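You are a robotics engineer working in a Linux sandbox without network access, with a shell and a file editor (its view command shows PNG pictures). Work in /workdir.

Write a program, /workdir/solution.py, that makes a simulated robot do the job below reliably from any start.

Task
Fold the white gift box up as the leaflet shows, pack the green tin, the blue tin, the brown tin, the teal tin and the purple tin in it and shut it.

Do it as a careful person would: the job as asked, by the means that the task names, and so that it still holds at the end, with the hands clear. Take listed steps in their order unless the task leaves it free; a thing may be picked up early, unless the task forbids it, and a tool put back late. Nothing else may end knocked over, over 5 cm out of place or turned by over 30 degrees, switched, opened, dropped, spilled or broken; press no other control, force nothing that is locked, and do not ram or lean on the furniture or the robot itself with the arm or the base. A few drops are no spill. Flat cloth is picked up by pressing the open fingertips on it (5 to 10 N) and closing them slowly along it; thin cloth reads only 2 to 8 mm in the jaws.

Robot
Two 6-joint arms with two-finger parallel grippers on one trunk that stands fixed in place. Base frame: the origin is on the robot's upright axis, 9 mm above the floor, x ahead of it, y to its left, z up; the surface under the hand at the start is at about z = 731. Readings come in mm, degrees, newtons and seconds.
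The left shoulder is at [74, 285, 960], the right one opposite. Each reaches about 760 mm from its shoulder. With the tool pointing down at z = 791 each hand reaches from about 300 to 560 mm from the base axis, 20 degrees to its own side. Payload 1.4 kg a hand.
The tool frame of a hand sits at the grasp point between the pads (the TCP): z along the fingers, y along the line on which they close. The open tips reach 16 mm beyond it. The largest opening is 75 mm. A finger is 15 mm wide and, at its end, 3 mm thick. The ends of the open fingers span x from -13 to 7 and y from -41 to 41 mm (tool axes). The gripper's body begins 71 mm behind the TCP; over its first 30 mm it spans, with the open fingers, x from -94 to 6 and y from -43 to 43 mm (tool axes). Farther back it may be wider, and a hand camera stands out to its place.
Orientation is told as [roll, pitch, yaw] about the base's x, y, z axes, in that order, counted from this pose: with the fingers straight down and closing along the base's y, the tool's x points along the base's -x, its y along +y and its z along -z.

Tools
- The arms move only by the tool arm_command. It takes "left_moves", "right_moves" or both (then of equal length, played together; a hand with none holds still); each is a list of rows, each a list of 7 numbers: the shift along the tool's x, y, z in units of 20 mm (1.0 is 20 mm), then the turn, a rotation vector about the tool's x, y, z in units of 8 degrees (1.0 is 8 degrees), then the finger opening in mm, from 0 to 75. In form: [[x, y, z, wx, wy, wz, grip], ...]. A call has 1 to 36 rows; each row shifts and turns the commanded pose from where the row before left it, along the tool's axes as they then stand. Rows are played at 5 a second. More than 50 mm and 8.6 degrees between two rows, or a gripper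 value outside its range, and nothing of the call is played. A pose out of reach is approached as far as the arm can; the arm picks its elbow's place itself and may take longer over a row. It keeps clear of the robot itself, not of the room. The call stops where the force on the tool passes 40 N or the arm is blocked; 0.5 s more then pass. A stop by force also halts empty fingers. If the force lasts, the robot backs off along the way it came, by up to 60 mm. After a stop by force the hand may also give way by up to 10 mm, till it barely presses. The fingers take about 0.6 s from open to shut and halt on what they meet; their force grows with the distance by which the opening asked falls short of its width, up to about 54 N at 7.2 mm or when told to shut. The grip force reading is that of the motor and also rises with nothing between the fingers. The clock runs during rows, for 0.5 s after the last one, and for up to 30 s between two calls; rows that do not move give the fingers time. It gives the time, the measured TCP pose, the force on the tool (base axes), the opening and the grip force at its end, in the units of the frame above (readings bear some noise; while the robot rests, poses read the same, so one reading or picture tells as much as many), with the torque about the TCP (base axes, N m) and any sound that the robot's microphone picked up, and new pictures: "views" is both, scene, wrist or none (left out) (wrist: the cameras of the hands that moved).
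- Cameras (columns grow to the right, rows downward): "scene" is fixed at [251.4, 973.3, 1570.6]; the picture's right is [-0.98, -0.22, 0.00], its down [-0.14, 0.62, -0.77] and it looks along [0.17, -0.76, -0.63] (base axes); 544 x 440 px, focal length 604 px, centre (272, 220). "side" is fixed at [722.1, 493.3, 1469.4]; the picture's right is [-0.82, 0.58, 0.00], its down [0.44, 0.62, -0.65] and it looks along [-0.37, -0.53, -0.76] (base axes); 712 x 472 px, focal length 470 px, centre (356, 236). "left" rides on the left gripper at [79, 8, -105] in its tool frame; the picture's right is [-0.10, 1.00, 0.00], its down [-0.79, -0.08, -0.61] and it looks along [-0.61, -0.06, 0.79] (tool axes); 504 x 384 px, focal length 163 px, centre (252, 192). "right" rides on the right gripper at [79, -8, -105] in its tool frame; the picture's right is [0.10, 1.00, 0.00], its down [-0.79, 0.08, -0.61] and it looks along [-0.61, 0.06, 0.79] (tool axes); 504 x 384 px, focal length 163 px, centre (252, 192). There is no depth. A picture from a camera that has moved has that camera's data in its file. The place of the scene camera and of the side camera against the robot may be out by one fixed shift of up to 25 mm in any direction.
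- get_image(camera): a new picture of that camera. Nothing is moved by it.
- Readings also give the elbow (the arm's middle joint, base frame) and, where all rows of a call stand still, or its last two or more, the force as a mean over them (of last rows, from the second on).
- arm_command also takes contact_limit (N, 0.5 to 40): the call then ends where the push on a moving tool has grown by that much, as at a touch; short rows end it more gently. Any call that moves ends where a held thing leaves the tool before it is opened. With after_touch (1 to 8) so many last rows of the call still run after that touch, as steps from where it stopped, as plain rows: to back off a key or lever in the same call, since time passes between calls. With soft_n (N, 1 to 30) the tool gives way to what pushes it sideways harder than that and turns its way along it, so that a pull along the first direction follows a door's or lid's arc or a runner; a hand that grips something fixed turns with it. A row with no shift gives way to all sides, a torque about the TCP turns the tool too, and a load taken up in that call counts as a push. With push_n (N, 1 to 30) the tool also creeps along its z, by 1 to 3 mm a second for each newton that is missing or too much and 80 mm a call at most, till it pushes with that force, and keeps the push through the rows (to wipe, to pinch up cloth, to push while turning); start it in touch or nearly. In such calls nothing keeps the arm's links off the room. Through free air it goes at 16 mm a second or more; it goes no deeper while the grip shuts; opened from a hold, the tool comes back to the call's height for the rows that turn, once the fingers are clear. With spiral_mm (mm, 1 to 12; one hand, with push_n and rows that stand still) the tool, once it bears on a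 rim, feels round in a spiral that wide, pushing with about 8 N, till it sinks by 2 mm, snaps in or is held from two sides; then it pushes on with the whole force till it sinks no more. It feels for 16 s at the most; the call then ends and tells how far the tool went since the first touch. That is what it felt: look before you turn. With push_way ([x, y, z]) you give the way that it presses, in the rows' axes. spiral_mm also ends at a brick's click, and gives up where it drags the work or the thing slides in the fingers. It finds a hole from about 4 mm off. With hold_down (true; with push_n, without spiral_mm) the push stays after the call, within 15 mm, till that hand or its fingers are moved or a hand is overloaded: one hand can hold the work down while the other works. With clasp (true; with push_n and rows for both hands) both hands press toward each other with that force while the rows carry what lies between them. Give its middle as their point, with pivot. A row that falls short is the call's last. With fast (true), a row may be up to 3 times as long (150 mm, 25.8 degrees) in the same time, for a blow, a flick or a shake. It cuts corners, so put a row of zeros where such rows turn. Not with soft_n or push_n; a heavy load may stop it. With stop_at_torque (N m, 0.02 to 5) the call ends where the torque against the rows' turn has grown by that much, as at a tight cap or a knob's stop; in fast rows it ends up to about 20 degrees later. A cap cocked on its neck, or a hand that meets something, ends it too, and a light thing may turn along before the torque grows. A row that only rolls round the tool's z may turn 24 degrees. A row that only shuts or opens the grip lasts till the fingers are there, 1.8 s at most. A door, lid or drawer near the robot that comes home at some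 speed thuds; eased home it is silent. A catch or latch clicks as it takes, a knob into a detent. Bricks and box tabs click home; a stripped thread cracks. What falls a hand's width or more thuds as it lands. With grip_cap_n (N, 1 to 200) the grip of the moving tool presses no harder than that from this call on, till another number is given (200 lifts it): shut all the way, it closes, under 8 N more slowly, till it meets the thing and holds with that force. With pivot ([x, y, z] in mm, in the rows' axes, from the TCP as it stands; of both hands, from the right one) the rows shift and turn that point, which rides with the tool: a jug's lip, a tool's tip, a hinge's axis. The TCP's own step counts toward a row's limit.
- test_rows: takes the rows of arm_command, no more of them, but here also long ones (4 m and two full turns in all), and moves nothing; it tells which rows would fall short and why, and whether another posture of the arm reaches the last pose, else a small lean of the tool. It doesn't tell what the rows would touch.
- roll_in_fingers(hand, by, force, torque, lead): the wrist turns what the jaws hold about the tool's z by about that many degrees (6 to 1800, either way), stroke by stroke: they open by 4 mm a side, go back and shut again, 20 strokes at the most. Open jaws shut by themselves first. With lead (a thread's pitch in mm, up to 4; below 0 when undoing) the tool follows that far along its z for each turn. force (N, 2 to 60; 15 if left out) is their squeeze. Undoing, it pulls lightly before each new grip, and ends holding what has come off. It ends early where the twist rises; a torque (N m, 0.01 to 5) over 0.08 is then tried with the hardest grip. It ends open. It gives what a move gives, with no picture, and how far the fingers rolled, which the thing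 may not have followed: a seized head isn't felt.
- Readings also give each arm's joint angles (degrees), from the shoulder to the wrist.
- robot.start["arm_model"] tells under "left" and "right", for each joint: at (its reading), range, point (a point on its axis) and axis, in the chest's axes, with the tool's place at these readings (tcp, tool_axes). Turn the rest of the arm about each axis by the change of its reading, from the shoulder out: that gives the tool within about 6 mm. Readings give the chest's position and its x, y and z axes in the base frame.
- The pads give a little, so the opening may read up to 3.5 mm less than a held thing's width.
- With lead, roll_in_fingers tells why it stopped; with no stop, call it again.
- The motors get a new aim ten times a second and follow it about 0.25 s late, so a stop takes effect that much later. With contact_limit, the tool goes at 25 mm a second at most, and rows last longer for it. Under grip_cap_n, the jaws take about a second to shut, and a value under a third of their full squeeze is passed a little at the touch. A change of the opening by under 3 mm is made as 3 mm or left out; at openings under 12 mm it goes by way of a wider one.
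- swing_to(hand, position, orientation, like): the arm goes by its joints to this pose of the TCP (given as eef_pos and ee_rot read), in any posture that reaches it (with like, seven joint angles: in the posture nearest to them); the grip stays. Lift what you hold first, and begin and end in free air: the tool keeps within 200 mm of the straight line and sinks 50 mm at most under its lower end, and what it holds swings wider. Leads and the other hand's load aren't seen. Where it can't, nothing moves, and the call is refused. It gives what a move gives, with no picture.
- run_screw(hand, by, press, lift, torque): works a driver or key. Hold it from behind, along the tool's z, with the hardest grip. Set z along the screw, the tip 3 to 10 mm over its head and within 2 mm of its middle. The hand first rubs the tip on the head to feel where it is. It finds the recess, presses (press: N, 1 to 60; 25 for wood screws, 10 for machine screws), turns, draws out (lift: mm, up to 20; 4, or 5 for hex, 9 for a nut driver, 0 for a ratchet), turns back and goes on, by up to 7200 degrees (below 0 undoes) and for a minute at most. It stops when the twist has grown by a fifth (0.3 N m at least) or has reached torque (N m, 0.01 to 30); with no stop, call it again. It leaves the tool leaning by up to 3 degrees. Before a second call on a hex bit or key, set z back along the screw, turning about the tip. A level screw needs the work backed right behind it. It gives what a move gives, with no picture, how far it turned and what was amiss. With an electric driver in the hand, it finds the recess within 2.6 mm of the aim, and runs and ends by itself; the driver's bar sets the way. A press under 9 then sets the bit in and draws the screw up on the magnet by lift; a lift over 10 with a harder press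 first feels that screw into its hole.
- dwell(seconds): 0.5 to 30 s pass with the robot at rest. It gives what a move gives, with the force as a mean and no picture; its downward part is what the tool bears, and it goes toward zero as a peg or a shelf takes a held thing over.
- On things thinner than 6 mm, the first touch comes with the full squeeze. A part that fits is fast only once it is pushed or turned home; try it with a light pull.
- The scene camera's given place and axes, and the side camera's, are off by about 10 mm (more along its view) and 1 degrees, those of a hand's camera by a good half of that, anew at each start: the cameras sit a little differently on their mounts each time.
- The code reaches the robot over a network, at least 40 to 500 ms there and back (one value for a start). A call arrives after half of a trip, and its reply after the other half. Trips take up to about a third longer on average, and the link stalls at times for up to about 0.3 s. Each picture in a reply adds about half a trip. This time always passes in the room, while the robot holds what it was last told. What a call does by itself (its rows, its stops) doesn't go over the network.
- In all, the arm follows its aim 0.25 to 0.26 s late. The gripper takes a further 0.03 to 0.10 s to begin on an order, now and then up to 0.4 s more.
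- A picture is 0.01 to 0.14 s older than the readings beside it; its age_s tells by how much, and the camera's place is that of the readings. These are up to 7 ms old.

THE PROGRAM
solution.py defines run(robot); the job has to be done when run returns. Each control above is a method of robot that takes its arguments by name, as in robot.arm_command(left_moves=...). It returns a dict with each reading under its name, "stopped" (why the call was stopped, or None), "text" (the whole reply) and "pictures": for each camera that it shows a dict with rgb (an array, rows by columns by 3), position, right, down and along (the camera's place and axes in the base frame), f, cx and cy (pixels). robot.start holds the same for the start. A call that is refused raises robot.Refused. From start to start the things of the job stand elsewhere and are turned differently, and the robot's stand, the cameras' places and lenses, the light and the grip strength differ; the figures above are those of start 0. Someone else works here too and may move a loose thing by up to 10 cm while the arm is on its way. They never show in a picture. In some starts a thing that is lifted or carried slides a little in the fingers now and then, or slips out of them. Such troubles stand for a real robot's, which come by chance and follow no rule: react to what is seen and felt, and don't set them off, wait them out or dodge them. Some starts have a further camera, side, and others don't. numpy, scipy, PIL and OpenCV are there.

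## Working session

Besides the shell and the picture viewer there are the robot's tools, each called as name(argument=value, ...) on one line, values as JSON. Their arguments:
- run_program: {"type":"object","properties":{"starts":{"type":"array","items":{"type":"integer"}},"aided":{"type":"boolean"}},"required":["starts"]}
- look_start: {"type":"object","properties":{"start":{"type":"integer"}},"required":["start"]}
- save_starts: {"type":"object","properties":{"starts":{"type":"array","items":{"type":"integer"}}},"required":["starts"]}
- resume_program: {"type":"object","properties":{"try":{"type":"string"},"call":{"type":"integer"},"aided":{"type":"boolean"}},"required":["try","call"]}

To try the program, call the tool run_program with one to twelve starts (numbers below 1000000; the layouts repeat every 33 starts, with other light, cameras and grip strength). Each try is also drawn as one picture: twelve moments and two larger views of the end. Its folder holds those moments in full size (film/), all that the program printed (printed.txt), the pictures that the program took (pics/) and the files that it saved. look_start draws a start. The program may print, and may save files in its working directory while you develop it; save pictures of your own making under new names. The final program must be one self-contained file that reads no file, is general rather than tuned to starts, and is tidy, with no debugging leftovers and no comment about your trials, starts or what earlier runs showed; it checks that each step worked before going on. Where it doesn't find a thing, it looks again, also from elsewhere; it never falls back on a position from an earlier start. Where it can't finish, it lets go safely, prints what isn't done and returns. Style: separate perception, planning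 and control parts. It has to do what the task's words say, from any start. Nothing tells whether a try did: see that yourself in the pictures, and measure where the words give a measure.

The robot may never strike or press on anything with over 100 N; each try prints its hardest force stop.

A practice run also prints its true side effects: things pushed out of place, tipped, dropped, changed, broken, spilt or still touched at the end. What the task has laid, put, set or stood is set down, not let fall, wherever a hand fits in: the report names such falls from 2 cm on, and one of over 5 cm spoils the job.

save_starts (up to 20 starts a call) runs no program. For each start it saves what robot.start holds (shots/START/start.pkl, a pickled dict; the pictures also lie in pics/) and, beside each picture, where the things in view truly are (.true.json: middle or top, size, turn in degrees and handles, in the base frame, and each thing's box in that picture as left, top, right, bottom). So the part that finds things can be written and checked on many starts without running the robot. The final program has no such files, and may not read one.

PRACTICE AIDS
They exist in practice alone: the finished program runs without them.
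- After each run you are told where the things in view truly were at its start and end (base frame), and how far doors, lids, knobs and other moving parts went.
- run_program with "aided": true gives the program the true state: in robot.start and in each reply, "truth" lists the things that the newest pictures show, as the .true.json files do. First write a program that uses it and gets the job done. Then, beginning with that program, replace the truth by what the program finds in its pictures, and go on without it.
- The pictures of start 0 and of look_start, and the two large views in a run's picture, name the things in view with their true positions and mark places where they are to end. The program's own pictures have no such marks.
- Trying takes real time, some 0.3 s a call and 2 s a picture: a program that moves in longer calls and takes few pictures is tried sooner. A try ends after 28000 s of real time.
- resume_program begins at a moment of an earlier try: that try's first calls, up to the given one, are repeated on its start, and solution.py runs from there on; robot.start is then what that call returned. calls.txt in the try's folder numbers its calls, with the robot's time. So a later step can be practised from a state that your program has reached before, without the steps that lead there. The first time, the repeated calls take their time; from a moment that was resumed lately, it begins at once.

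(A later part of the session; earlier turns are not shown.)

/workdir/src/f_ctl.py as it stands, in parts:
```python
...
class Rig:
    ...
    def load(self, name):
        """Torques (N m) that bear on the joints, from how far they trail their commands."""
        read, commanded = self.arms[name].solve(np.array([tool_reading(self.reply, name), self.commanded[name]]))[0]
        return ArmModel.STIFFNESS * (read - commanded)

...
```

```bash
cd /workdir && for s in 432 435; do d=$(ls -d runs/138*$s*); echo "== $d"; ls $d; echo; tail -40 $d/printed.txt; ls $d/pics | sort -n | grep png | tail -24; ls $d/film; done
```

```text
== runs/138_start432
calls.txt
film
film.png
pics
printed.txt
solution.py

964_left.png
965_side.png
968_right.png
983_right.png
986_right.png
1009_right.png
1012_right.png
1033_right.png
1038_left.png
1060_left.png
1065_right.png
1088_right.png
1091_right.png
1112_right.png
1115_scene.png
1116_right.png
1117_left.png
1118_side.png
1121_left.png
1126_right.png
1157_scene.png
1158_right.png
1159_left.png
1160_side.png
00_0s.png
01_117s.png
02_225s.png
03_357s.png
04_619s.png
05_847s.png
06_1038s.png
07_1250s.png
08_1495s.png
09_1662s.png
10_1844s.png
11_1996s.png
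== runs/138_start435
calls.txt
film
film.png
pics
printed.txt
solution.py

packing the teal tin: there is no getting at the teal tin
packing the purple tin: the purple tin isn't where it should be
1056_left.png
1079_left.png
1082_scene.png
1083_right.png
1084_left.png
1085_side.png
1088_left.png
1091_left.png
1094_left.png
1097_left.png
1098_left.png
1121_left.png
1126_right.png
1147_right.png
1150_scene.png
1151_right.png
1152_left.png
1153_side.png
1156_left.png
1161_right.png
1192_scene.png
1193_right.png
1194_left.png
1195_side.png
00_0s.png
01_97s.png
02_258s.png
03_449s.png
04_771s.png
05_930s.png
06_1134s.png
07_1387s.png
08_1750s.png
09_1934s.png
10_2176s.png
11_2366s.png
```

```bash
cd /workdir && python3 - <<'E'
import cv2,numpy as np,glob,os
def pick(d,n):
    fs=sorted(glob.glob(d+'/pics/*_side.png'),key=lambda f:int(os.path.basename(f).split('_')[0]))
    return fs[-n]
import json
def crop(f,half=150):
    j=json.load(open(f[:-4]+'.json'));im=cv2.imread(f)
    P=np.array([410,40,760.])-np.array(j['position']);r,dn,a=[np.array(j[k]) for k in('right','down','along')]
    z=P@a;u=j['cx']+j['f']*(P@r)/z;v=j['cy']+j['f']*(P@dn)/z;s=j['f']*half/z
    M=np.array([[250/s,0,250-u*250/s],[0,250/s,192-v*250/s]]);c=cv2.warpAffine(im,M,(504,384),flags=cv2.INTER_CUBIC)
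    cv2.putText(c,f[5:],(3,14),0,.5,(0,255,255),1);return c
def full(f):
    c=cv2.resize(cv2.imread(f),(504,384));cv2.putText(c,f[5:],(3,14),0,.5,(0,255,255),1);return c
a='runs/138_start432';b='runs/138_start435'
r1=[crop(pick(a,3),190),crop(a+'/pics/1115_scene.png',190),full(a+'/pics/1116_right.png')]
r2=[crop(pick(b,3)),crop(pick(b,2)),full(b+'/pics/1151_right.png')]
r3=[full(a+'/pics/1117_left.png'),full(b+'/pics/1152_left.png'),full(b+'/pics/1147_right.png')]
cv2.imwrite('v/chk.png',np.vstack([np.hstack(r) for r in(r1,r2,r3)]))
E
```

```text
(no output)
```

View /workdir/v/chk.png

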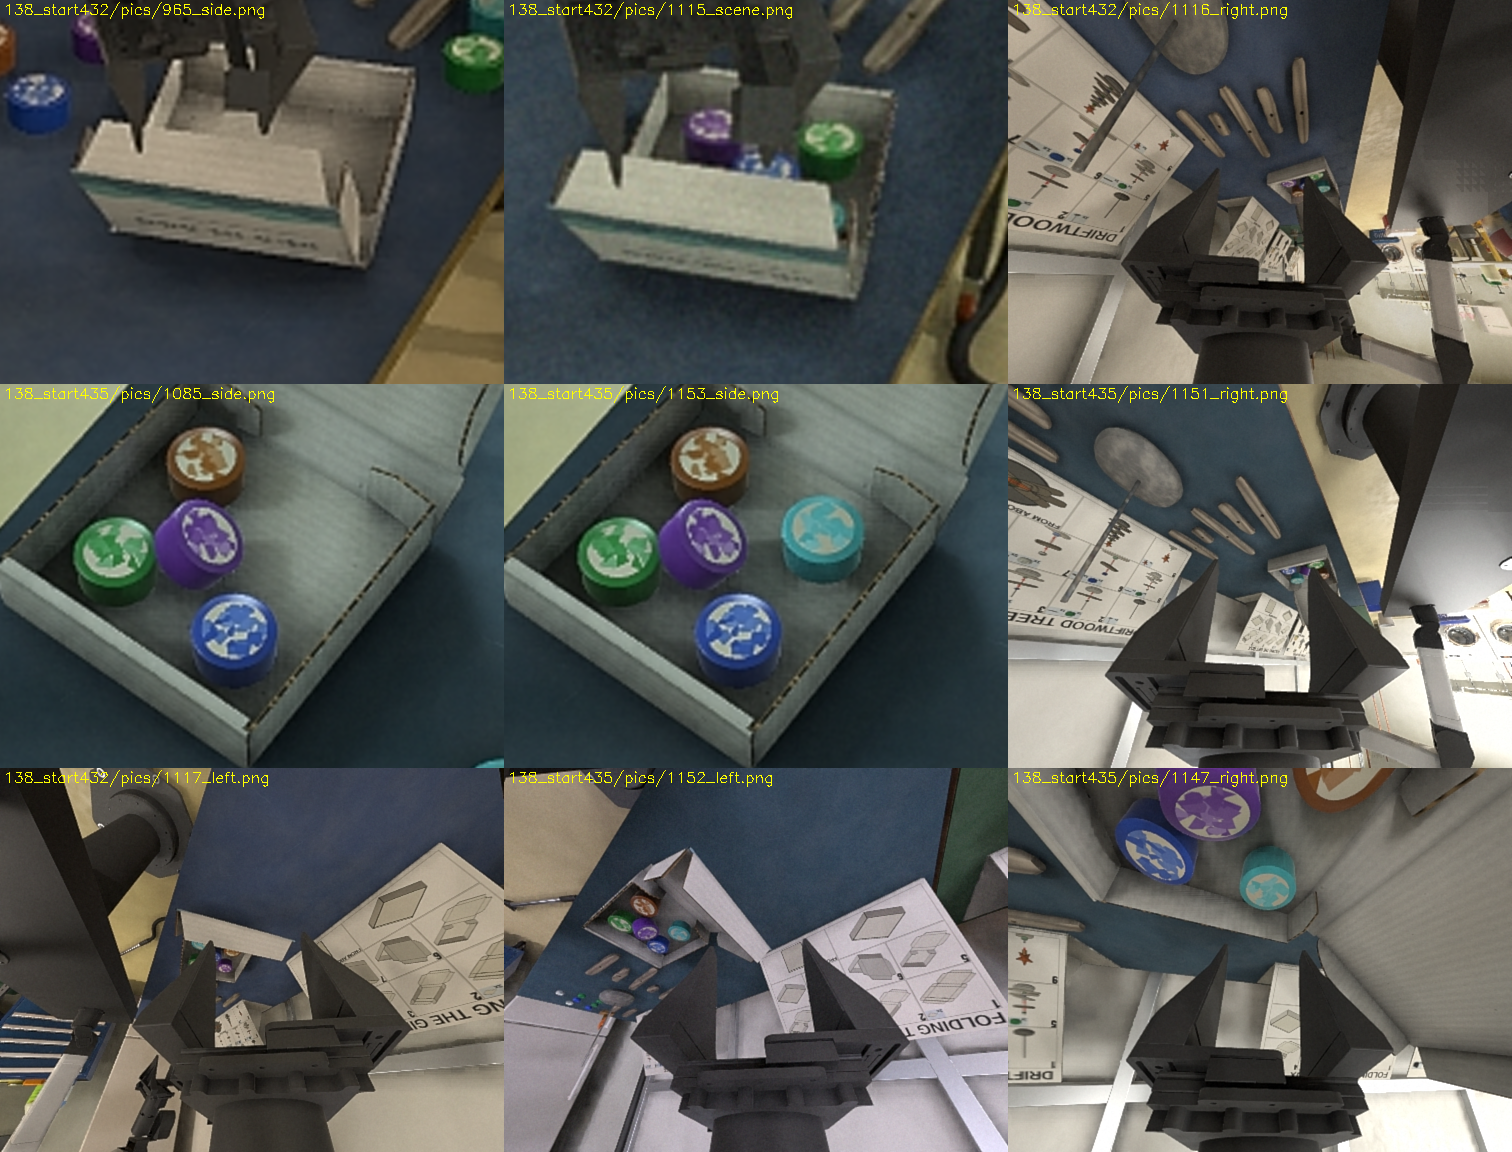

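```bash
cd /workdir && ls runs/138_start435/pics | sort -n | grep png | tail -45 | tr '\n' ' '; python3 - <<'E'
import cv2,numpy as np,glob,os
def full(f):
    c=cv2.resize(cv2.imread(f),(504,384));cv2.putText(c,f[5:],(3,14),0,.5,(0,255,255),1);return c
a='runs/138_start432';b='runs/138_start435'
num=lambda f:int(os.path.basename(f).split('_')[0])
fb=[f for f in sorted(glob.glob(b+'/pics/*.png'),key=num) if 1030<=num(f)<=1079][-7:]
fs=[a+'/pics/1088_right.png',a+'/pics/1112_right.png']+fb
ims=[full(f) for f in fs]
while len(ims)%3: ims.append(0*ims[0])
cv2.imwrite('v/chk.png',np.vstack([np.hstack(ims[i:i+3]) for i in range(0,len(ims),3)]))
E
echo; sed -n '1040,1086p' runs/138_start435/calls.txt | cut -c1-220; wc -l src/*.py
```

```text
915_left.png 937_scene.png 938_right.png 939_left.png 940_side.png 943_right.png 964_right.png 967_right.png 986_right.png 989_right.png 1013_right.png 1018_left.png 1023_right.png 1028_left.png 1033_right.png 1036_scene.png 1037_right.png 1038_left.png 1039_side.png 1042_left.png 1053_left.png 1056_left.png 1079_left.png 1082_scene.png 1083_right.png 1084_left.png 1085_side.png 1088_left.png 1091_left.png 1094_left.png 1097_left.png 1098_left.png 1121_left.png 1126_right.png 1147_right.png 1150_scene.png 1151_right.png 1152_left.png 1153_side.png 1156_left.png 1161_right.png 1192_scene.png 1193_right.png 1194_left.png 1195_side.png 
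1040 2195.4 s arm_command
1041 2195.8 s get_image
1042 2197.4 s test_rows
1043 2201.3 s arm_command
1044 2201.7 s get_image
1045 2203.4 s test_rows
1046 2206.6 s arm_command
1047 2207.0 s get_image
1048 2208.6 s get_image
1049 2209.6 s test_rows
1050 2211.1 s arm_command
1051 2211.5 s test_rows
1052 2212.8 s arm_command
1053 2213.3 s test_rows
1054 2214.5 s arm_command
1055 2214.9 s test_rows
1056 2216.2 s arm_command
1057 2216.7 s test_rows
1058 2220.1 s arm_command
1059 2220.6 s test_rows
1060 2224.9 s arm_command
1061 2225.4 s test_rows
1062 2226.6 s arm_command
1063 2227.1 s test_rows
1064 2228.2 s arm_command
1065 2228.6 s test_rows
1066 2229.8 s arm_command
1067 2230.2 s test_rows
1068 2232.1 s arm_command
1069 2232.6 s test_rows
1070 2234.8 s arm_command
1071 2235.2 s get_image
1072 2236.8 s test_rows
1073 2243.9 s arm_command
1074 2244.3 s test_rows
1075 2247.8 s arm_command
1076 2248.3 s get_image
1077 2249.3 s test_rows
1078 2250.8 s arm_command
1079 2251.3 s test_rows
1080 2252.5 s arm_command
1081 2252.9 s test_rows
1082 2254.1 s arm_command
1083 2254.6 s test_rows
1084 2258.4 s arm_command
1085 2259.0 s test_rows
1086 2263.4 s arm_command
   122 src/a_geom.py
   159 src/b_arm.py
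    68 src/c_box.py
   476 src/d_see.py
   155 src/d_seeb.py
   144 src/d_seec.py
   289 src/e_plan.py
   506 src/e_strokes.py
   291 src/e_tsteps.py
   156 src/f_ctl.py
   356 src/g_job.py
  2722 total
```

View /workdir/v/chk.png

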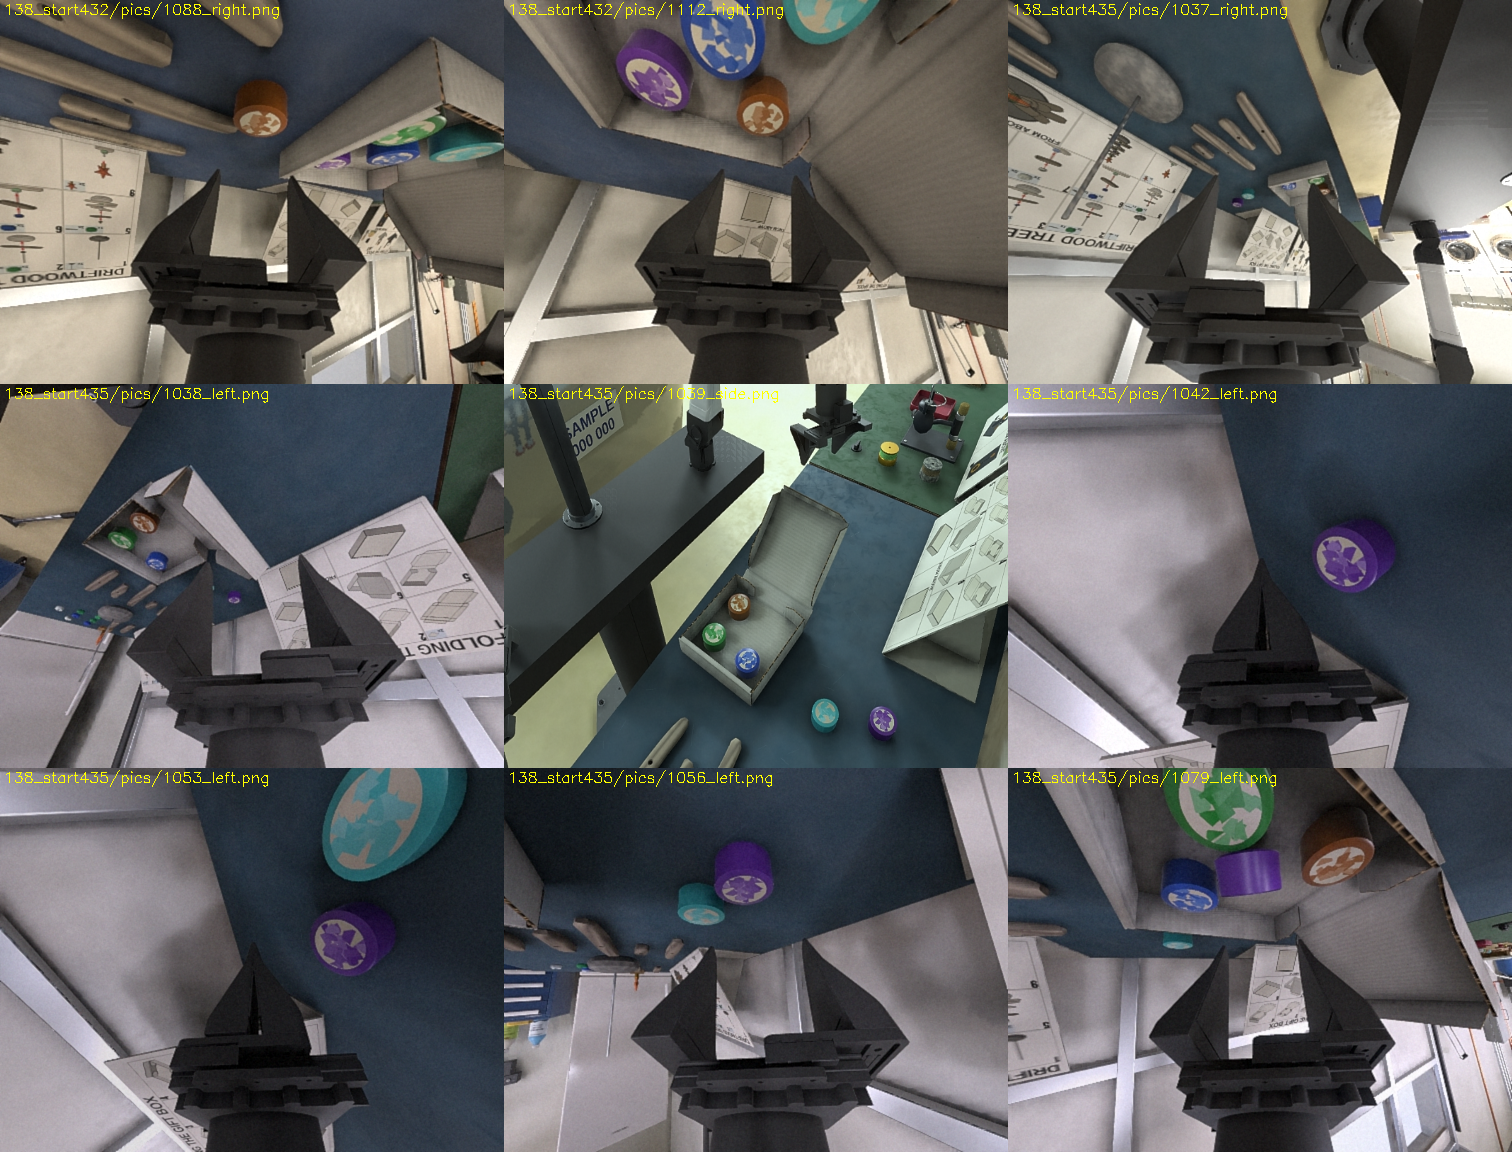

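```bash
cd /workdir && cat src/e_tsteps.py src/d_seec.py
```

```text
# The order of the folds, and where the box and the tins have to be for them.

EASY, FAIR = 2.2, 3.2
CLEAR_OF_CHEST, HANDY_SPOT = CHEST[1, 0] + 120, vec(0, -200, 0)


class Step:
    """One fold: its strokes, the angles that it should leave and those that it must reach, the lists of angles to try
    when reading them, a place (x, y, yaw) of the box that suits the arms, the steps that prepare for it,
    whether the lid needs room above it, how often it is made while no click has been heard,
    other strokes to take turns with, and by how many degrees more it is worth a second try."""

    def __init__(self, label, strokes, leaves, least, scans, suits, *needs,
                 lifts_lid=False, silent_turns=0, otherwise=None, margin=0):
        self.label, self.strokes, self.leaves, self.least = label, strokes, leaves, dict(zip(leaves, least))
        self.scans, self.suits, self.needs, self.lifts_lid = scans, suits, needs, lifts_lid
        self.silent_turns, self.otherwise, self.margin = silent_turns, otherwise or strokes, margin

    def done(self, angles, clicks, margin):
        return (all(angles[name] >= angle + margin for name, angle in self.least.items())
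                and (clicks >= 2 or self.silent_turns <= 0))


def scan(name, first, last, step=2):
    return [{name: angle} for angle in np.arange(first, last, step)]


def lid_scan(backs, lids):
    return [dict(back=back, lid=slope - back) for back in backs for slope in range(0, 185, 2)
            if lids[0] <= slope - back <= lids[1]]


RAISED_LID = lid_scan(range(28, 50, 7), (5, 30))


def folding_steps():
    tray, lid, wings, last = (400, 70, 8), (400, 130, 5), (400, 20, 42), (400, 30, 0)
    ears = ("front ear+", "front ear-", "back ear+", "back ear-")
    hem = dict(front=90, inner=98, rim=82)
    locked = {**hem, **dict.fromkeys((*OPPOSITE, *ears[:2]), 90)}
    fronts = [[hem] + [dict(front=front, rim=min(bend, 70), inner=max(bend - 70, 0))
                       for front, bend in product(range(0, 81, 5), range(0, 141, 10))]]
    fronts += [scan(name, 56, 92) for name in OPPOSITE]
    steps = []

    def add(*details, **more):
        steps.append(Step(*details, **more))
        return steps[-1]

    def add_side(name, least, loosening):
        return add(f"raising {name}", partial(raise_side, name), {name: 80}, [least],
                   [scan(name, 0, 100)], tray, loosening, margin=4)

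    first = add("loosening side+", partial(loosen_side, "side+"), {"side+": 12, "side-": 1}, [6],
                [scan("side+", 0, 40), scan("side-", 0, 60)], tray, lifts_lid=True)
    raising = add_side("side+", 66, first)
    second = add("loosening side-", partial(loosen_side, "side-"), {"side-": 12, "side+": 74}, [6],
                 [scan("side-", 0, 40), scan("side+", 0, 90)], tray, raising, lifts_lid=True)
    add_side("side+", 74, first)
    add_side("side-", 71, second)
    folding = [add(f"folding {name}", partial(fold_ear, name), {name: 82}, [65],
                   [scan(name, -12, 120, 3)], tray, margin=12) for name in ears]
    raising = add("raising the front wall", raise_front, dict(front=55, rim=32, inner=2), [18, 15], fronts, tray)
    bending = add("bending the wall's top in", bend_rim, dict(rim=70, front=30, inner=2), [56], fronts, tray, raising)
    rolling = add("rolling the front wall over", roll_front, locked, [82, 82], fronts, tray, bending)
    add("pressing the tabs home", press_rim, locked, [82, 82], fronts, tray, rolling,
        silent_turns=6, otherwise=roll_front)
    loosening = add("loosening the lid", loosen_lid, {"lid": 10}, [-10],
                    [scan("lid", 0, 30, 1), *(step.scans[0] for step in folding[2:])], lid, lifts_lid=True, margin=14)
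    raising = add("raising the back wall", raise_back, {"back": 42, "lid": 20}, [22],
                  [lid_scan(range(0, 71, 7), (0, 60))], lid, loosening, *folding[2:], lifts_lid=True, margin=10)
    for name in ("wing+", "wing-"):
        add(f"folding {name}", partial(fold_wing, name), {name: 93, "back": 40, "lid": 16}, [87],
            [RAISED_LID, scan(name, -12, 130, 3)], wings, raising, margin=4)
    add("folding the flap", fold_flap, {"flap": 80, "back": 38, "lid": 14}, [60],
        [RAISED_LID, scan("flap", -12, 125, 3)], last, margin=6)
    add("shutting the lid", shut_lid, {"back": 88, "lid": 92}, [82, 85], [lid_scan(range(10, 91, 8), (6, 94))], last)
    return steps


def plan_step(planner, step):
    """The strokes of the working hand and of the helping one, if any, and their cost."""
    if step.lifts_lid and apply(planner.box, LID_OUTLINE)[:, 0].min() < CHEST[1, 0] + 5:
        raise OutOfReach("the lid lies under the robot's chest")
    options, *helping = step.strokes(planner.angles)
    return planner.best_pair(options, *helping) if helping else planner.best_alone(options)


def step_cost(planner, step):
    with suppress(OutOfReach):
        return plan_step(planner, step)[2]
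    return 14.0


def box_body(edges, angles):
    """Points all over the box, in its own axes."""
    frames = panel_frames(angles)
    rims = [apply(frame, edges.points[edges.panel == index][::4]) for index, frame in enumerate(frames.values())]
    return np.vstack(rims + [apply(frames[name], PANELS[name].outline.mean(0) + square_grid(50, 50))
                             for name in ("floor", "lid")])


def placed(places, points):
    """Points of the box at each of several places (x, y, z, yaw)."""
    ahead, left = heading(places[:, 3:]), heading(places[:, 3:] + 90)
    return places[:, None, :3] + points[:, :1] * ahead + points[:, 1:2] * left + points[:, 2:] * EZ


def vacant_places(bench, here, body, steps):
    """Places where the box would stand on the bench, clear of all but the tins, and how badly each suits the arms."""
    places = here + np.array(list(product(range(-180, 181, 10), range(-300, 301, 20), [0], range(-72, 73, 4))))
    unsuited = (((places[:, [0, 1, 3]] - steps[0].suits) / (60, 110, 17)) ** 2).sum(1)
    fit = (unsuited < 9) & (bench.inset(placed(places, square_grid(85, 85))).min(1) > 0)
    if any(step.lifts_lid for step in steps):
        ahead = placed(places, LID_OUTLINE)[..., 0].min(1) - CHEST[1, 0]
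        fit, unsuited = fit & (ahead > 12), unsuited + np.interp(ahead, (12, 32), (1.5, 0))
    for points in np.array_split(body, 10):
        fit[fit] = bench.room(placed(places[fit], points)).min(1) > 0
    fit[np.abs(places - here).sum(1).argmin()] = True
    return places[fit], unsuited[fit]


def better_place(scene, steps):
    """A place of the box where these steps can be made, above all the first. Gives its pose,
    the tins that are in the way, and the points that they have to keep clear of."""
    estimator, bench, colours = scene.estimator, scene.bench, list(scene.loose)
    here, angles = estimator.part("place"), estimator.angles()
    body = box_body(estimator.edges, angles)
    places, unsuited = vacant_places(bench, here, body, steps)
    fingers = vec(0, -205 if angles["front"] < 45 else -135, 0) + np.outer((-45, 0, 45), EX)

    def gaps(at, points):
        points = placed(at, points)
        room = np.minimum(bench.room(points), block_distance(points, *CHEST) - 10).min(1)
        return np.column_stack([room] + [np.linalg.norm(points - scene.loose[colour], axis=-1).min(1) - TIN_RADIUS
                                         for colour in colours])

    shares = np.linspace(0, 1, 7)
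    on_the_way = np.min([gaps(here + share * (places - here), body) for share in shares[1:]], 0)
    blocked = on_the_way < np.minimum(10, gaps(here[None], body) - 3)
    blocked[:, 1:] |= gaps(places, fingers)[:, 1:] < 10
    effort = 0.8 * blocked[:, 1:].sum(1) + np.linalg.norm((places - here) / (300, 300, 1, 120), axis=1)
    order, best = np.where(blocked[:, 0], np.inf, unsuited + 1.5 * effort), (np.inf, None)
    for tried in range(40):
        index = order.argmin()
        if np.isinf(order[index]) or best[0] < 0.8 + 0.2 * tried:
            break
        box, bent, total = pose(turn(EZ, places[index, 3]), places[index, :3]), angles, effort[index]
        moved = list(compress(colours, blocked[index, 1:]))
        for step, weight in zip(steps, [3] + [2 if len(steps) <= 4 else 0.5] * len(steps)):
            if total < best[0]:
                total += weight * max(0, step_cost(Planner(scene, moved, box, bent), step) - EASY)
                bent = {**bent, **step.leaves}
        if total < best[0]:
            with suppress(OutOfReach):
                total += max(0, box_move(Planner(scene, moved), box)[2] - EASY)
                best = min(best, (total, index))
        order += 2 * np.exp(-(((places - places[index]) / (30, 50, 1, 11)) ** 2).sum(1))
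        order[index] = np.inf
    if best[1] is None:
        raise OutOfReach("there is no better place for the box")
    goal = places[best[1]]
    swept = np.vstack([*placed(here + np.outer(shares, goal - here), body), *placed(goal[None], fingers)])
    return pose(turn(EZ, goal[3]), goal[:3]), list(compress(colours, blocked[best[1], 1:])), swept


def box_move(planner, goal):
    """The strokes that bring the box to a pose, and their cost. The flat blank follows two hands better than one."""
    slide = inverse(planner.box) @ goal
    if planner.angles["front"] >= 82:
        return planner.best_alone(carry_tray(slide))
    with suppress(OutOfReach):
        strokes = planner.best_pair(*(slide_blank(slide, places, 50, 6)
                                      for places in ((-165, -118, -50), (180, 240, 295))))
        if strokes[2] < FAIR + 1:
            return strokes
    choice = planner.best(slide_blank(slide, (-50, 0, 60), 70, 10))
    return choice, None, choice.cost + FAIR


def tin_parking(scene, colour, swept, near):
    """A stroke that sets a tin down on a free spot near a point, clear of the swept points."""
    bench, planner = scene.bench, Planner(scene, [colour])
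    spots = apply(bench.frame, square_grid(20, 600))
    spots = spots[(bench.inset(spots) > 40) & (bench.room(spots) > 42) & (spots[:, 0] > 220)]
    spots = spots[np.argsort(np.linalg.norm(spots - near, axis=1))]
    to_box = inverse(planner.box)
    for points, room in ((swept * (1, 1, 0), 60), (np.reshape(scene.tins(), (-1, 3)) * (1, 1, 0), 72)):
        spots = spots[np.linalg.norm(spots[:, None] * (1, 1, 0) - points, axis=-1).min(1) > room]
    carry = partial(right_tin, to_box[:3, :3] @ unit(scene.on_edge[colour])) if colour in scene.on_edge else carry_tin
    while len(spots):
        choices = planner.rank(carry(*apply(to_box, [scene.loose[colour], spots[0]]), planner.angles["side+"] > 45),
                               keep=1)
        if choices and choices[0].cost < FAIR:
            return choices[0]
        spots = spots[np.linalg.norm(spots - spots[0], axis=1) > 50]
    raise OutOfReach(f"there is nowhere to put the {colour} tin")


def free_spots(packed):
    """The spots of the floor that are left, each shifted as little as the tins beside it call for."""
    spots = []
    for spot in TIN_SPOTS:
        near = spot + square_grid(2, 8)
        for taken in packed.values():
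            near = near[np.linalg.norm(near - taken, axis=1) > 2 * TIN_RADIUS + 7]
        if len(near):
            spots.append(near[np.linalg.norm(near - spot, axis=1).argmin()])
    return spots


def tin_drag(scene, colour):
    """A stroke that draws a tin over bare bench toward an arm and away from the chest
    or, within the box, onto a free spot."""
    def remoteness(place):
        return (min(np.linalg.norm((place - arm.base)[:2]) for arm in planner.arms.values())
                + 2.5 * max(0, CLEAR_OF_CHEST - place[0]))

    planner, start, options = Planner(scene, [colour]), scene.loose[colour], []
    inside = apply(inverse(planner.box), start)
    if np.abs(inside).max() < HALF_WIDTH:
        shifts = [(spot - inside) * (1, 1, 0) for spot in free_spots(scene.packed)]
        return planner.best([option for shift in shifts
                             for option in drag_tin(inside, shift, np.linalg.norm(shift) / 30)])
    hindrances = np.vstack([planner.tins, np.c_[apply(planner.box, square_grid(48, 96)), np.full(25, 15)]])
    for direction, length in product(range(0, 360, 10), (45, 90)):
        shift = length * heading(direction)
        way = start + np.outer(np.linspace(0, 1, 9), shift)
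        room = np.minimum(scene.bench.room(way), sphere_gaps(way[:, None], vec(0), hindrances))
        gain = remoteness(start) - remoteness(way[-1])
        if gain > 0 and room.min() > min(TIN_RADIUS + 8, room[0] - 3) and scene.bench.inset(way[-1]) > 40:
            options += drag_tin(inside, shift @ planner.box[:3, :3],
                                (90 - gain) / 40 + np.exp((TIN_RADIUS - room[-1]) / 25))
    return planner.best(options)


def tin_packing(scene, colour):
    """A stroke that sets a tin on a free spot of the floor. Where there is none, one that first sets it
    on its bottom in front of the box, or else one that draws it to where it can be gripped."""
    planner = Planner(scene, [colour])
    start = apply(inverse(planner.box), scene.loose[colour])
    spots = [] if colour in scene.on_edge else free_spots(scene.packed)
    choices = planner.rank([option for spot in spots for option in carry_tin(start, spot, True)], keep=1)
    choices = [choice for choice in choices if choice.cost < FAIR + 2 * (np.linalg.norm(start - HANDY_SPOT) < 60)]
    if choices:
        return min(choices, key=lambda choice: choice.cost + (choice.goal[0] + choice.goal[1] / 2) / 150)
    with suppress(OutOfReach):
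        body = apply(planner.box, box_body(scene.estimator.edges, planner.angles))
        return tin_parking(scene, colour, body, apply(planner.box, HANDY_SPOT))
    return tin_drag(scene, colour)


def tin_lookout(scene, colour):
    """Where a hand's camera has a close view of a tin."""
    planner, place = Planner(scene), np.maximum(scene.loose[colour], (CLEAR_OF_CHEST, -np.inf, 0))
    over = Mark(apply(inverse(planner.box), place + 100 * EZ), TIPS, OPEN)
    return planner.best([Option([over], attitudes(range(-120, 121, 15), (0, 15, 30, 42)), (), script=None)])


def lookouts(planner, target, spots):
    """Options that put the fingertips on one of these spots (base axes, the first preferred)
    with a point in clear view of the hand's camera."""
    options, to_box = [], inverse(planner.box)
    for spot in spots:
        sight = target - spot
        facing, pitch = azimuth(sight), np.clip(azimuth((120 - sight[2], np.hypot(*sight[:2]) + 80)) - 25, 0, 30)
        poses = attitudes(facing * vec(1, 0.7, 0.3), pitch * vec(1, 0.5, 0),
                          cost=lambda f, p, _: abs(f - facing) / 80 + (pitch - p) / 40)
        options.append(Option([Mark(apply(to_box, spot), TIPS, OPEN, swing=to_box[:3, :3])], poses, (),
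                              np.linalg.norm(spot - spots[0]) / 150))
    return options


def resting_place(planner, hand, eyes, others):
    """Where a hand waits: aside, with the box in view, and hiding little of it from the fixed cameras."""
    side = 1 if hand == "left" else -1
    spots = [vec(x, side * y + 20, planner.box[2, 3] + height) for height in (240, 330)
             for x, y in [*product((330, 270, 390), (390, 460, 310)), (200, 560), (130, 580)]]
    corners = np.vstack([apply(planner.box @ frame, PANELS[name].outline)
                         for name, frame in panel_frames(planner.angles).items()])

    def cost(choice):
        centres, radii = planner.arms[hand].hull(choice.tools[-1], OPEN)
        return choice.cost + 12 * np.mean([behind_spheres(unit(corners - eye), centres - eye, radii) for eye in eyes])

    choices = planner.rank(lookouts(planner, apply(planner.box, (0, 15 + 75 * side, 0)), spots), [hand], others, keep=2)
    if not choices:
        raise Trouble(f"the {hand} hand has nowhere to wait")
    return min(choices, key=cost)


POOR_FIT, GOOD_FIT = 0.38, 0.6


class Scene:
    """What is known of the box, the tins and the bench, kept up to date from pictures."""

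    def __init__(self, estimator):
        self.estimator, self.bench, self.surveyed = estimator, None, []
        self.loose, self.packed, self.on_edge, self.setbacks = {}, {}, {}, []

    def tin_places(self):
        """Where the tins' feet are, in base axes."""
        return {**self.loose, **{colour: apply(self.estimator.box(), spot) for colour, spot in self.packed.items()}}

    def tins(self, without=()):
        return [place for colour, place in self.tin_places().items() if colour not in without]

    def find_blank(self, views):
        """Search the whole bench for the flat blank; says whether it was there."""
        estimator = self.estimator
        estimator.reset(estimator.blocks["place"], (400, 100, 740, 0), (1, 1, 10, 1))
        score, slide = max((estimator.search(view, 290, 180) for view in views), key=lambda found: found[0])
        estimator.expect_shift(30, 6, estimator.box() @ slide)
        return score > 0.11

    def survey(self, views):
        """Take in pictures of the flat blank, and draw up the bench and the tins from all so far."""
        estimator = self.estimator
        for view in sorted(views, key=lambda view: -estimator.search(view, 72, 12)[0]):
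            if view.name in HANDS:
                estimator.see_fingers(view)
            score, slide = estimator.search(view, 72, 12)
            if score > 0.06 and estimator.see_box(view, slide) > 0.6:
                self.surveyed.append(view)
        self.loose = find_tins(estimator, self.surveyed, TIN_HUES, self._everywhere())
        self.bench = Bench(estimator, self.surveyed, self.loose.values())

    def follow_box(self, view, without=()):
        """Take in a picture of the box where it is thought to be; gives the share of edges that fit."""
        self.estimator.clutter = tin_spheres(self.tins())
        self.estimator.expect_shift(1.5, 0.7)
        view.fit = self.estimator.see_box(view, without=without)
        return view.fit

    def other_places(self, views, reach=120, swing=45, without=()):
        """The pictures that seem to show the box elsewhere, each with the pose that it suggests."""
        estimator, places = self.estimator, []
        estimator.clutter = tin_spheres(self.tins())
        for view in views:
            here = estimator.search(view, 0, 0, without)[0]
            there, slide = estimator.search(view, reach, swing, without)
            if there > here + 0.1:
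                places.append((view, estimator.box() @ slide))
        return places

    def find_box(self, views, without=()):
        """Take in several pictures of the box; says whether it was there.
        A new place that one picture suggests has to be borne out by the others."""
        estimator = self.estimator
        state, covariance = estimator.state, estimator.covariance

        def support(leading=None, box=None):
            estimator.state, estimator.covariance = state.copy(), covariance.copy()
            if leading:
                estimator.expect_shift(25, 6, box)
            for view in sorted(views, key=lambda view: view is not leading):
                self.follow_box(view, without)
            fits = np.array([view.fit if view.fit > GOOD_FIT else self.follow_box(view, without) for view in views])
            if leading and ((fits > GOOD_FIT).sum() < 2 or self.bench.room(box[:3, 3]) < 40):
                return -np.inf
            return np.nansum(fits - 0.5) - 0.1 * bool(leading)

        for search in ((120, 45, without), (264, 72)):
            places = self.other_places(views, *search)
            best = max([(), *places], key=lambda place: support(*place)) if places else ()
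            if support(*best) > 0:
                return True
            estimator.state, estimator.covariance = state, covariance
        return False

    def read_angles(self, views, scans):
        """Take from each list of guesses the one that the pictures bear out best.
        The lid isn't down while packed tins show."""
        fitting = [view for view in views if view.fit > GOOD_FIT]
        showing = sum(find_tin(self.estimator, view, colour, apply(self.estimator.box(), spot), 8)[1] > 0.7
                      for view in views for colour, spot in self.packed.items())
        for guesses in scans:
            guesses = [guess for guess in guesses if showing < 2 or guess.get("lid", 0) < 80]
            scores = sum(self.estimator.rate_angles(view, guesses) for view in fitting or views)
            for name, angle in guesses[scores.argmax()].items():
                self.estimator.expect_angle(name, angle, 3)
        for view in views:
            self.follow_box(view)

    def follow_tins(self, views):
        """Look for the loose tins that aren't where they were, and for those that are missing."""
        for colour in TIN_HUES:
            if colour in self.loose:
                if all(find_tin(self.estimator, view, colour, self.loose[colour], 16)[1] < 0.6 for view in views):
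                    self.sight_tin(views, colour, self.loose[colour] + square_grid(5, 135))
            elif colour not in self.packed:
                self.sight_tin(views, colour, self._everywhere())

    def sight_tin(self, views, colour, feet):
        """Look for a tin at the places of a square grid and note where it is; says whether it was seen."""
        vacant = self.bench.inset(feet) > 15
        for other in self.tins([colour]):
            vacant &= np.linalg.norm((feet - other) * (1, 1, 2), axis=1) > 1.4 * TIN_RADIUS
        found = find_tins(self.estimator, views, [colour], feet, vacant)
        if found:
            self.note_tin(colour, found[colour])
        return bool(found)

    def examine_tin(self, view, colour):
        """Note how a tin lies in a close picture; says whether that is as it was thought to."""
        place, before, label = self.tin_places()[colour], self.on_edge.pop(colour, 0 * EZ), 0 * EZ
        foot, tilt = tin_posture(self.estimator, view, colour, place, -0.03 if before.any() else 0.04)
        if tilt is not UPRIGHT:
            label = label_way(self.estimator, view, foot, tilt) + before @ tilt[:, 2] * tilt[:, 2]
            self.on_edge[colour] = label
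        same_level = abs(foot[2] - place[2]) < 10
        self.note_tin(colour, place if same_level and tilt is UPRIGHT else foot)
        return same_level and np.linalg.norm(unit(label) - unit(before)) < 0.3

    def note_tin(self, colour, place):
        """A tin counts as packed where it stands on one of the floor's spots, as missing with no place,
        and else as loose."""
        self.loose.pop(colour, None)
        self.packed.pop(colour, None)
        if place is not None:
            inside = apply(inverse(self.estimator.box()), place)
            if np.linalg.norm(TIN_SPOTS - inside, axis=1).min() < 11 and colour not in self.on_edge:
                self.packed[colour] = inside
            else:
                self.loose[colour] = place

    def _everywhere(self):
        return apply(self.estimator.box(), (60, -100, 0)) + square_grid(5, 460)


def tin_spheres(feet):
    return np.array([(*(foot + TIN_HEIGHT / 2 * EZ), TIN_RADIUS + 4) for foot in feet]).reshape(-1, 4)
```

```bash
cd /workdir && cat src/g_job.py
```

```text
class Job:
    """Makes the strokes one after another and checks what each has done."""

    ATTEMPTS, ZEALS = 4, (1, 1.15, 1, 0.85, 1.3, 1.1, 1)
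    LOOKOUTS = (None, 0), ("right", -200), ("left", 0), ("right", 0), ("right", -340), ("left", 190)

    def __init__(self, robot):
        self.rig, self.cameras = Rig(robot), list(robot.start["pictures"])
        self.eyes = [vec(*picture["position"])
                     for name, picture in robot.start["pictures"].items() if name not in HANDS]
        self.estimator = self.rig.estimator
        self.scene, self.steps = Scene(self.estimator), folding_steps()
        self.engaged, self.tried, self.setbacks, self.doing = [], [], {}, "looking for the box"

    def run(self):
        self.survey()
        for step in self.steps[:-1]:
            self.fold(step)
        self.pack()
        self.check([RAISED_LID])
        self.fold(self.steps[-1])

    # Looking

    def planner(self):
        return Planner(self.scene)

    def views(self):
        return [self.rig.view(camera) for camera in self.cameras]

    def glance(self, hand):
        """A picture from a hand's camera. If the box doesn't fit it, all cameras look for the box."""
        view = self.rig.view(hand)
        if self.scene.other_places([view]) or self.scene.follow_box(view) < POOR_FIT:
            if not self.scene.find_box([self.rig.view(camera) for camera in self.cameras if camera != hand] + [view]):
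                raise Trouble("the box isn't where it should be")
        return view

    def look(self, without=(), missing=()):
        """Find the box, but for what hangs on some creases, and the tins with all cameras: from where
        the hands wait and, while the box or one of the missing tins isn't seen, from other places."""
        found = []
        for hand, along in self.LOOKOUTS:
            if hand:
                self.attempt(partial(self.rest, other_hand(hand)),
                             partial(self.look_over, hand, apply(self.estimator.box(), (-40, along, 0))))
            views = self.views()
            if self.scene.find_box(views, without):
                found = views
                self.scene.follow_tins(views)
                if all(colour in self.scene.tin_places() for colour in missing):
                    break
        if not found:
            raise Trouble("the box is nowhere to be seen")
        return found

    def survey(self):
        for facing in (0, 35, -35):
            if facing:
                self.rig.play({hand: [Aim(tool_at(apply(self.rig.tool(hand), TIPS), attitude(facing, 15), TIPS), OPEN)]
                               for hand in HANDS[:1]})
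            views = self.views()
            if self.scene.find_blank(views):
                break
        else:
            raise Trouble("the box is nowhere to be seen")
        self.scene.survey(views)
        for along in ((190, -200), (40, -340)):
            for hand, offset in zip(HANDS, along):
                self.look_over(hand, apply(self.estimator.box(), offset * EY))
            self.scene.survey([self.rig.view(hand) for hand in HANDS])
        self.rest(*HANDS)
        self.scene.survey(self.views())

    def look_over(self, hand, point):
        """Bring a hand's camera to where it sees across the bench past a point."""
        across, planner = self.scene.bench.frame[:3, 0], self.planner()
        spots = [point + (x, y, height) for height, x, y in product((210, 290), (-30, 30, -90), (0, -70, 70, -140))]
        self.go_to(planner.best(lookouts(planner, point + 190 * across, spots), [hand], self.others()))

    def check(self, scans):
        """Read off the pictures which of these angles the creases have."""
        self.scene.read_angles(self.look(scans[0][0]), scans)

    # Moving

    def others(self):
        planner = self.planner()
        return {other_hand(hand): planner.spheres(hand, self.rig.commanded[hand], self.rig.tool(hand))
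                for hand in HANDS}

    def go_to(self, choice):
        hand, aim = choice.hand, choice.hover.aim(choice.attitude).placed(self.estimator.box())
        now = self.rig.aim[hand]
        if steps_between(now.tool, aim.tool, 20, 6) > 1:
            way = self.planner().way(hand, now.tool, aim.tool, max(aim.gap, now.gap), self.others()[hand])
            self.rig.play({hand: [Aim(tool, aim.gap) for tool in way[2::3]] + [aim]})

    def rest(self, *hands):
        for hand in hands:
            self.go_to(resting_place(self.planner(), hand, self.eyes, self.others()))
            self.rig.take_bearings(hand)

    def make_way(self, choice):
        """Have the other hand wait clear of a stroke."""
        planner, idle = self.planner(), other_hand(choice.hand)
        taken = np.vstack([self.others()[idle],
                           *planner.spheres(choice.hand, planner.commands(choice.hand, choice.tools), choice.tools)])
        self.go_to(resting_place(planner, idle, self.eyes, {idle: taken}))

    def approach(self, choice):
        """Go to where a stroke begins and make sure that the box is still where it was planned for."""
        before, self.tried = self.estimator.box(), [(choice.hand, choice.tools[0])]
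        self.go_to(choice)
        view = self.glance(choice.hand)
        if steps_between(before, self.estimator.box(), 25, 8) > 1:
            raise Trouble("the box has moved")
        return view

    def follow(self, choice, helper=None, partner=None, holding=False):
        """Lead a hand through its marks. A helper braces against its push; a partner moves along with it."""
        rig, paths = self.rig, {}
        movers, braced = [choice] + [partner] * bool(partner), helper and rig.aim[helper.hand]
        self.engaged += movers
        for marks in zip(*[[mover.hover] + mover.marks for mover in movers]):
            for mover, mark in zip(movers, marks):
                paths.setdefault(mover.hand, []).append(mark.aim(mover.attitude).placed(self.estimator.box()))
            mark, aim = marks[0], paths[choice.hand][-1]
            if helper:
                box = self.estimator.box()
                force = mark.support * braced.force - (1 - mark.support / 2) * aim.force * (1, 1, 0)
                paths.setdefault(helper.hand, []).append(
                    Aim(box @ mark.carry @ inverse(box) @ braced.tool, braced.gap, force, shut=braced.shut))
            if mark.then:
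                rig.play(paths, holding)
                paths = {}
            if mark.then == "settle":
                rig.settle(choice.hand)
            elif mark.then == "feel":
                for mover, mark in zip(movers, marks):
                    self.feel(mover, mark)
            elif mark.then == "alone":
                self.let_go(helper)
                helper = None
            elif isinstance(mark.then, str):
                self.make_sure(choice.hand, mark.then)
            elif mark.then:
                rig.wait(mark.then)
        if paths:
            rig.play(paths)

    def make_sure(self, hand, state):
        """Break a stroke off unless the readings show a hand in this state."""
        aim, miss = self.rig.aim[hand], self.rig.miss(hand)
        _, along, up = miss @ self.estimator.box()[:3, :3]
        state == "gripped" or print("     miss", miss @ self.estimator.box()[:3, :3])  # DEV
        if state == "gripped" and self.rig.gap(hand) < aim.opening() + 0.8:
            raise Trouble("there is nothing between the fingers")
        if state == "arrived" and miss @ unit(aim.force) > 12 or state == "sunk" and up < -5:
            raise Trouble("something is in the way")
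        if state == "borne" and max(abs(along), abs(up)) > 6:
            raise Trouble("the fingertips don't rest where they should")

    def feel(self, choice, mark):
        """Correct the height by fingertips that bear on the bench, going lower if they don't yet."""
        for _ in range(2):
            if self.estimator.feel(choice.hand, self.rig.joints(choice.hand), mark.spot, mark.point[2]) > -3:
                return
            self.rig.play({choice.hand: [mark.aim(choice.attitude).placed(self.estimator.box())]})

    def unload(self, hand):
        """Take the load off a hand where it is."""
        aim = self.rig.aim[hand]
        if aim.force.any():
            idle = Aim(self.rig.tool(hand), aim.gap, shut=aim.shut)
            self.rig.play({hand: [aim.toward(idle, share) for share in (0.4, 0.8, 1)]})

    def let_go(self, choice):
        """Free a hand from what it touches. A tin in its fingers is set down first."""
        hand, rig, box = choice.hand, self.rig, self.estimator.box()
        self.engaged = [other for other in self.engaged if other is not choice]
        self.unload(hand)
        aim, tool = rig.aim[hand], rig.tool(hand)
        gripping = rig.gap(hand) > aim.opening() + 0.8
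        if gripping and hasattr(choice, "level"):
            tool[2, 3] = box[2, 3] + choice.level + 8
        gap = min(OPEN, rig.gap(hand) + 16) if gripping or 0 < aim.gap < 15 else aim.gap
        away = box[:3, :3] @ choice.away if choice.away else -70 * tool[:3, 2]
        rig.play({hand: [Aim(tool, aim.gap, shut=aim.shut, stride=8), Aim(tool, gap, stride=8),
                         Aim(pose(None, away) @ tool, gap, stride=15)]})

    def clear_hands(self, *first):
        """Free both hands and bring them to rest. A hand that is hindered tries again once the other has gone."""
        engaged = self.engaged[::-1]
        hands = dict.fromkeys([*first, *(choice.hand for choice in engaged), *HANDS])
        moves = ([partial(self.unload, choice.hand) for choice in engaged]
                 + [partial(self.let_go, choice) for choice in engaged]
                 + [partial(self.rest, hand) for hand in hands])
        for _ in range(2):
            moves = [move for move in moves if not self.attempt(move)]

    def attempt(self, *actions):
        """Whether these actions go through, one after another."""
        try:
            for action in actions:
                action()
        except Trouble as trouble:
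            print(f"{self.doing}: {trouble}")
            return False
        return True

    def perform(self, choice, **how):
        self.follow(choice, **how)
        self.engaged = [other for other in self.engaged if other is how.get("helper")]

    # Folding

    def fold(self, step):
        """Try a step till it holds, each time in another way and with another push."""
        for tries, zeal in enumerate(self.ZEALS):
            margin = step.margin if tries < 2 else 0
            for earlier in () if self.done(step, margin) else step.needs:
                self.fold(earlier)
            if self.done(step, margin):
                return
            self.doing, self.scene.setbacks = step.label, self.setbacks.setdefault(step, [])
            self.attempt(partial(self.make_room, step), partial(self.make_strokes, step, zeal))
            self.estimator.expect_shift(4, 2)
            self.clear_hands()
            self.check(step.scans)
            if not self.done(step, margin):
                self.setbacks[step] += self.tried
                step.strokes, step.otherwise = step.otherwise, step.strokes
        if not self.done(step, 0):
            raise Trouble("the fold doesn't hold")

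    def done(self, step, margin):
        return step.done(self.estimator.angles(), self.rig.clicks, margin)

    def make_strokes(self, step, zeal):
        choice, helper, _ = plan_step(self.planner(), step)
        if hasattr(choice, "y"):
            choice.marks = choice.script(helper.y - choice.y)
        choice.marks = [mark.but(force=mark.force * (zeal, zeal, 1)) for mark in choice.marks]
        self.make_way(helper or choice)
        if helper:
            self.approach(helper)
            self.follow(helper)
            self.expect(helper.bends, 6)
        self.approach(choice)
        self.perform(choice, helper=helper)
        self.expect(step.leaves, 6)
        step.silent_turns -= 1
        self.unload(other_hand(choice.hand))
        self.rest(choice.hand)

    def expect(self, angles, spread):
        for name, angle in angles.items():
            self.estimator.expect_angle(name, angle, spread)

    def has_room(self, steps):
        """Whether the first of these steps can be made here, and with it those that work on the same part."""
        together = {raise_front: 3, bend_rim: 2, loosen_lid: 2}.get(steps[0].strokes, 1)
        angles = accumulate([step.leaves for step in steps], lambda bent, more: {**bent, **more},
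                            initial=self.estimator.angles())
        return all(step_cost(Planner(self.scene, angles=bent), step) < FAIR
                   for step, bent in zip(steps[:together], angles))

    def make_room(self, step):
        """Where a step is hard to make, move the box, and first the tins that are in its way.
        The box trails the soft arms, so each further move aims farther beyond the goal."""
        alike = [step] + [later for later in self.steps[self.steps.index(step) + 1:]
                          if later.suits == step.suits and not self.done(later, 0)]
        if self.has_room(alike):
            return
        goal, colours, swept = better_place(self.scene, alike)
        for colour in colours:
            self.move_tin(colour, lambda: tin_parking(self.scene, colour, swept, self.scene.loose[colour]))
        for moves in range(4):
            near = steps_between(self.estimator.box(), goal, 9, 3)
            if near == 1 or moves and near < 4 and self.has_room(alike):
                return
            choice, partner, _ = box_move(self.planner(), blend(self.estimator.box(), goal, 1 + 0.8 * moves / near))
            self.make_way(choice)
            for mover in filter(None, (choice, partner)):
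                self.approach(mover)
            self.perform(choice, partner=partner)
            self.estimator.expect_shift(10, 4, goal)
            self.clear_hands(choice.hand)
            self.look()

    # Packing

    def inspect(self, view, colour):
        """Find a tin in a close picture; says whether it and any that crowd it are as they were thought to be."""
        scene, expected = self.scene, self.scene.tin_places()[colour]
        if not scene.sight_tin([view], colour, expected + square_grid(5, 130)):
            raise Trouble(f"the {colour} tin isn't where it should be")
        places = scene.tin_places()
        crowd = [name for name in places if np.linalg.norm(places[name] - places[colour]) < 1.8 * TIN_RADIUS]
        return (all([scene.examine_tin(view, name) for name in crowd if name == colour or name in scene.loose])
                and np.linalg.norm(scene.tin_places()[colour] - expected) < 15)

    def move_tin(self, colour, plan):
        """Make a planned stroke on a tin once the hand's camera has seen it as the plan has it,
        and see where the stroke has left it. Where there is no plan, a close look may show why."""
        scene = self.scene
        for _ in range(self.ATTEMPTS):
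            try:
                choice = plan()
            except OutOfReach:
                choice = tin_lookout(scene, colour)
            self.make_way(choice)
            as_planned = self.inspect(self.approach(choice), colour)
            if colour in scene.packed:
                return
            if as_planned and not choice.script:
                break
            if as_planned:
                choice.marks = choice.script(apply(inverse(self.estimator.box()), scene.loose[colour]))
                self.perform(choice, holding=True)
                scene.on_edge.pop(colour, None)
                scene.note_tin(colour, apply(self.estimator.box(), choice.goal))
                self.inspect(self.glance(choice.hand), colour)
                return
        raise Trouble(f"there is no getting at the {colour} tin")

    def pack(self):
        scene, failures = self.scene, dict.fromkeys(TIN_HUES, 0)
        for _ in range(6 * len(TIN_HUES)):
            if len(scene.packed) == len(TIN_HUES):
                return self.clear_hands()
            front = apply(self.estimator.box(), (-40, -150, 0))
            colour = min((name for name in TIN_HUES if name not in scene.packed),
                         key=lambda name: 150 * failures[name] + np.linalg.norm(scene.loose.get(name, front) - front))
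            self.doing, scene.setbacks = f"packing the {colour} tin", self.setbacks.setdefault(colour, [])
            move = partial(self.move_tin, colour, partial(tin_packing, scene, colour))
            if colour not in scene.loose or not self.attempt(move):
                failures[colour] += 1
                scene.setbacks += self.tried
                self.clear_hands()
                scene.note_tin(colour, None)
                self.look(missing=[colour])
        raise Trouble("it can't be got into the box")


def run(robot):
    job = Job(robot)
    try:
        job.run()
    except (Trouble, robot.Refused) as trouble:
        print(f"Not done from {job.doing} on: {trouble}")
        with suppress(robot.Refused):
            job.clear_hands()
```

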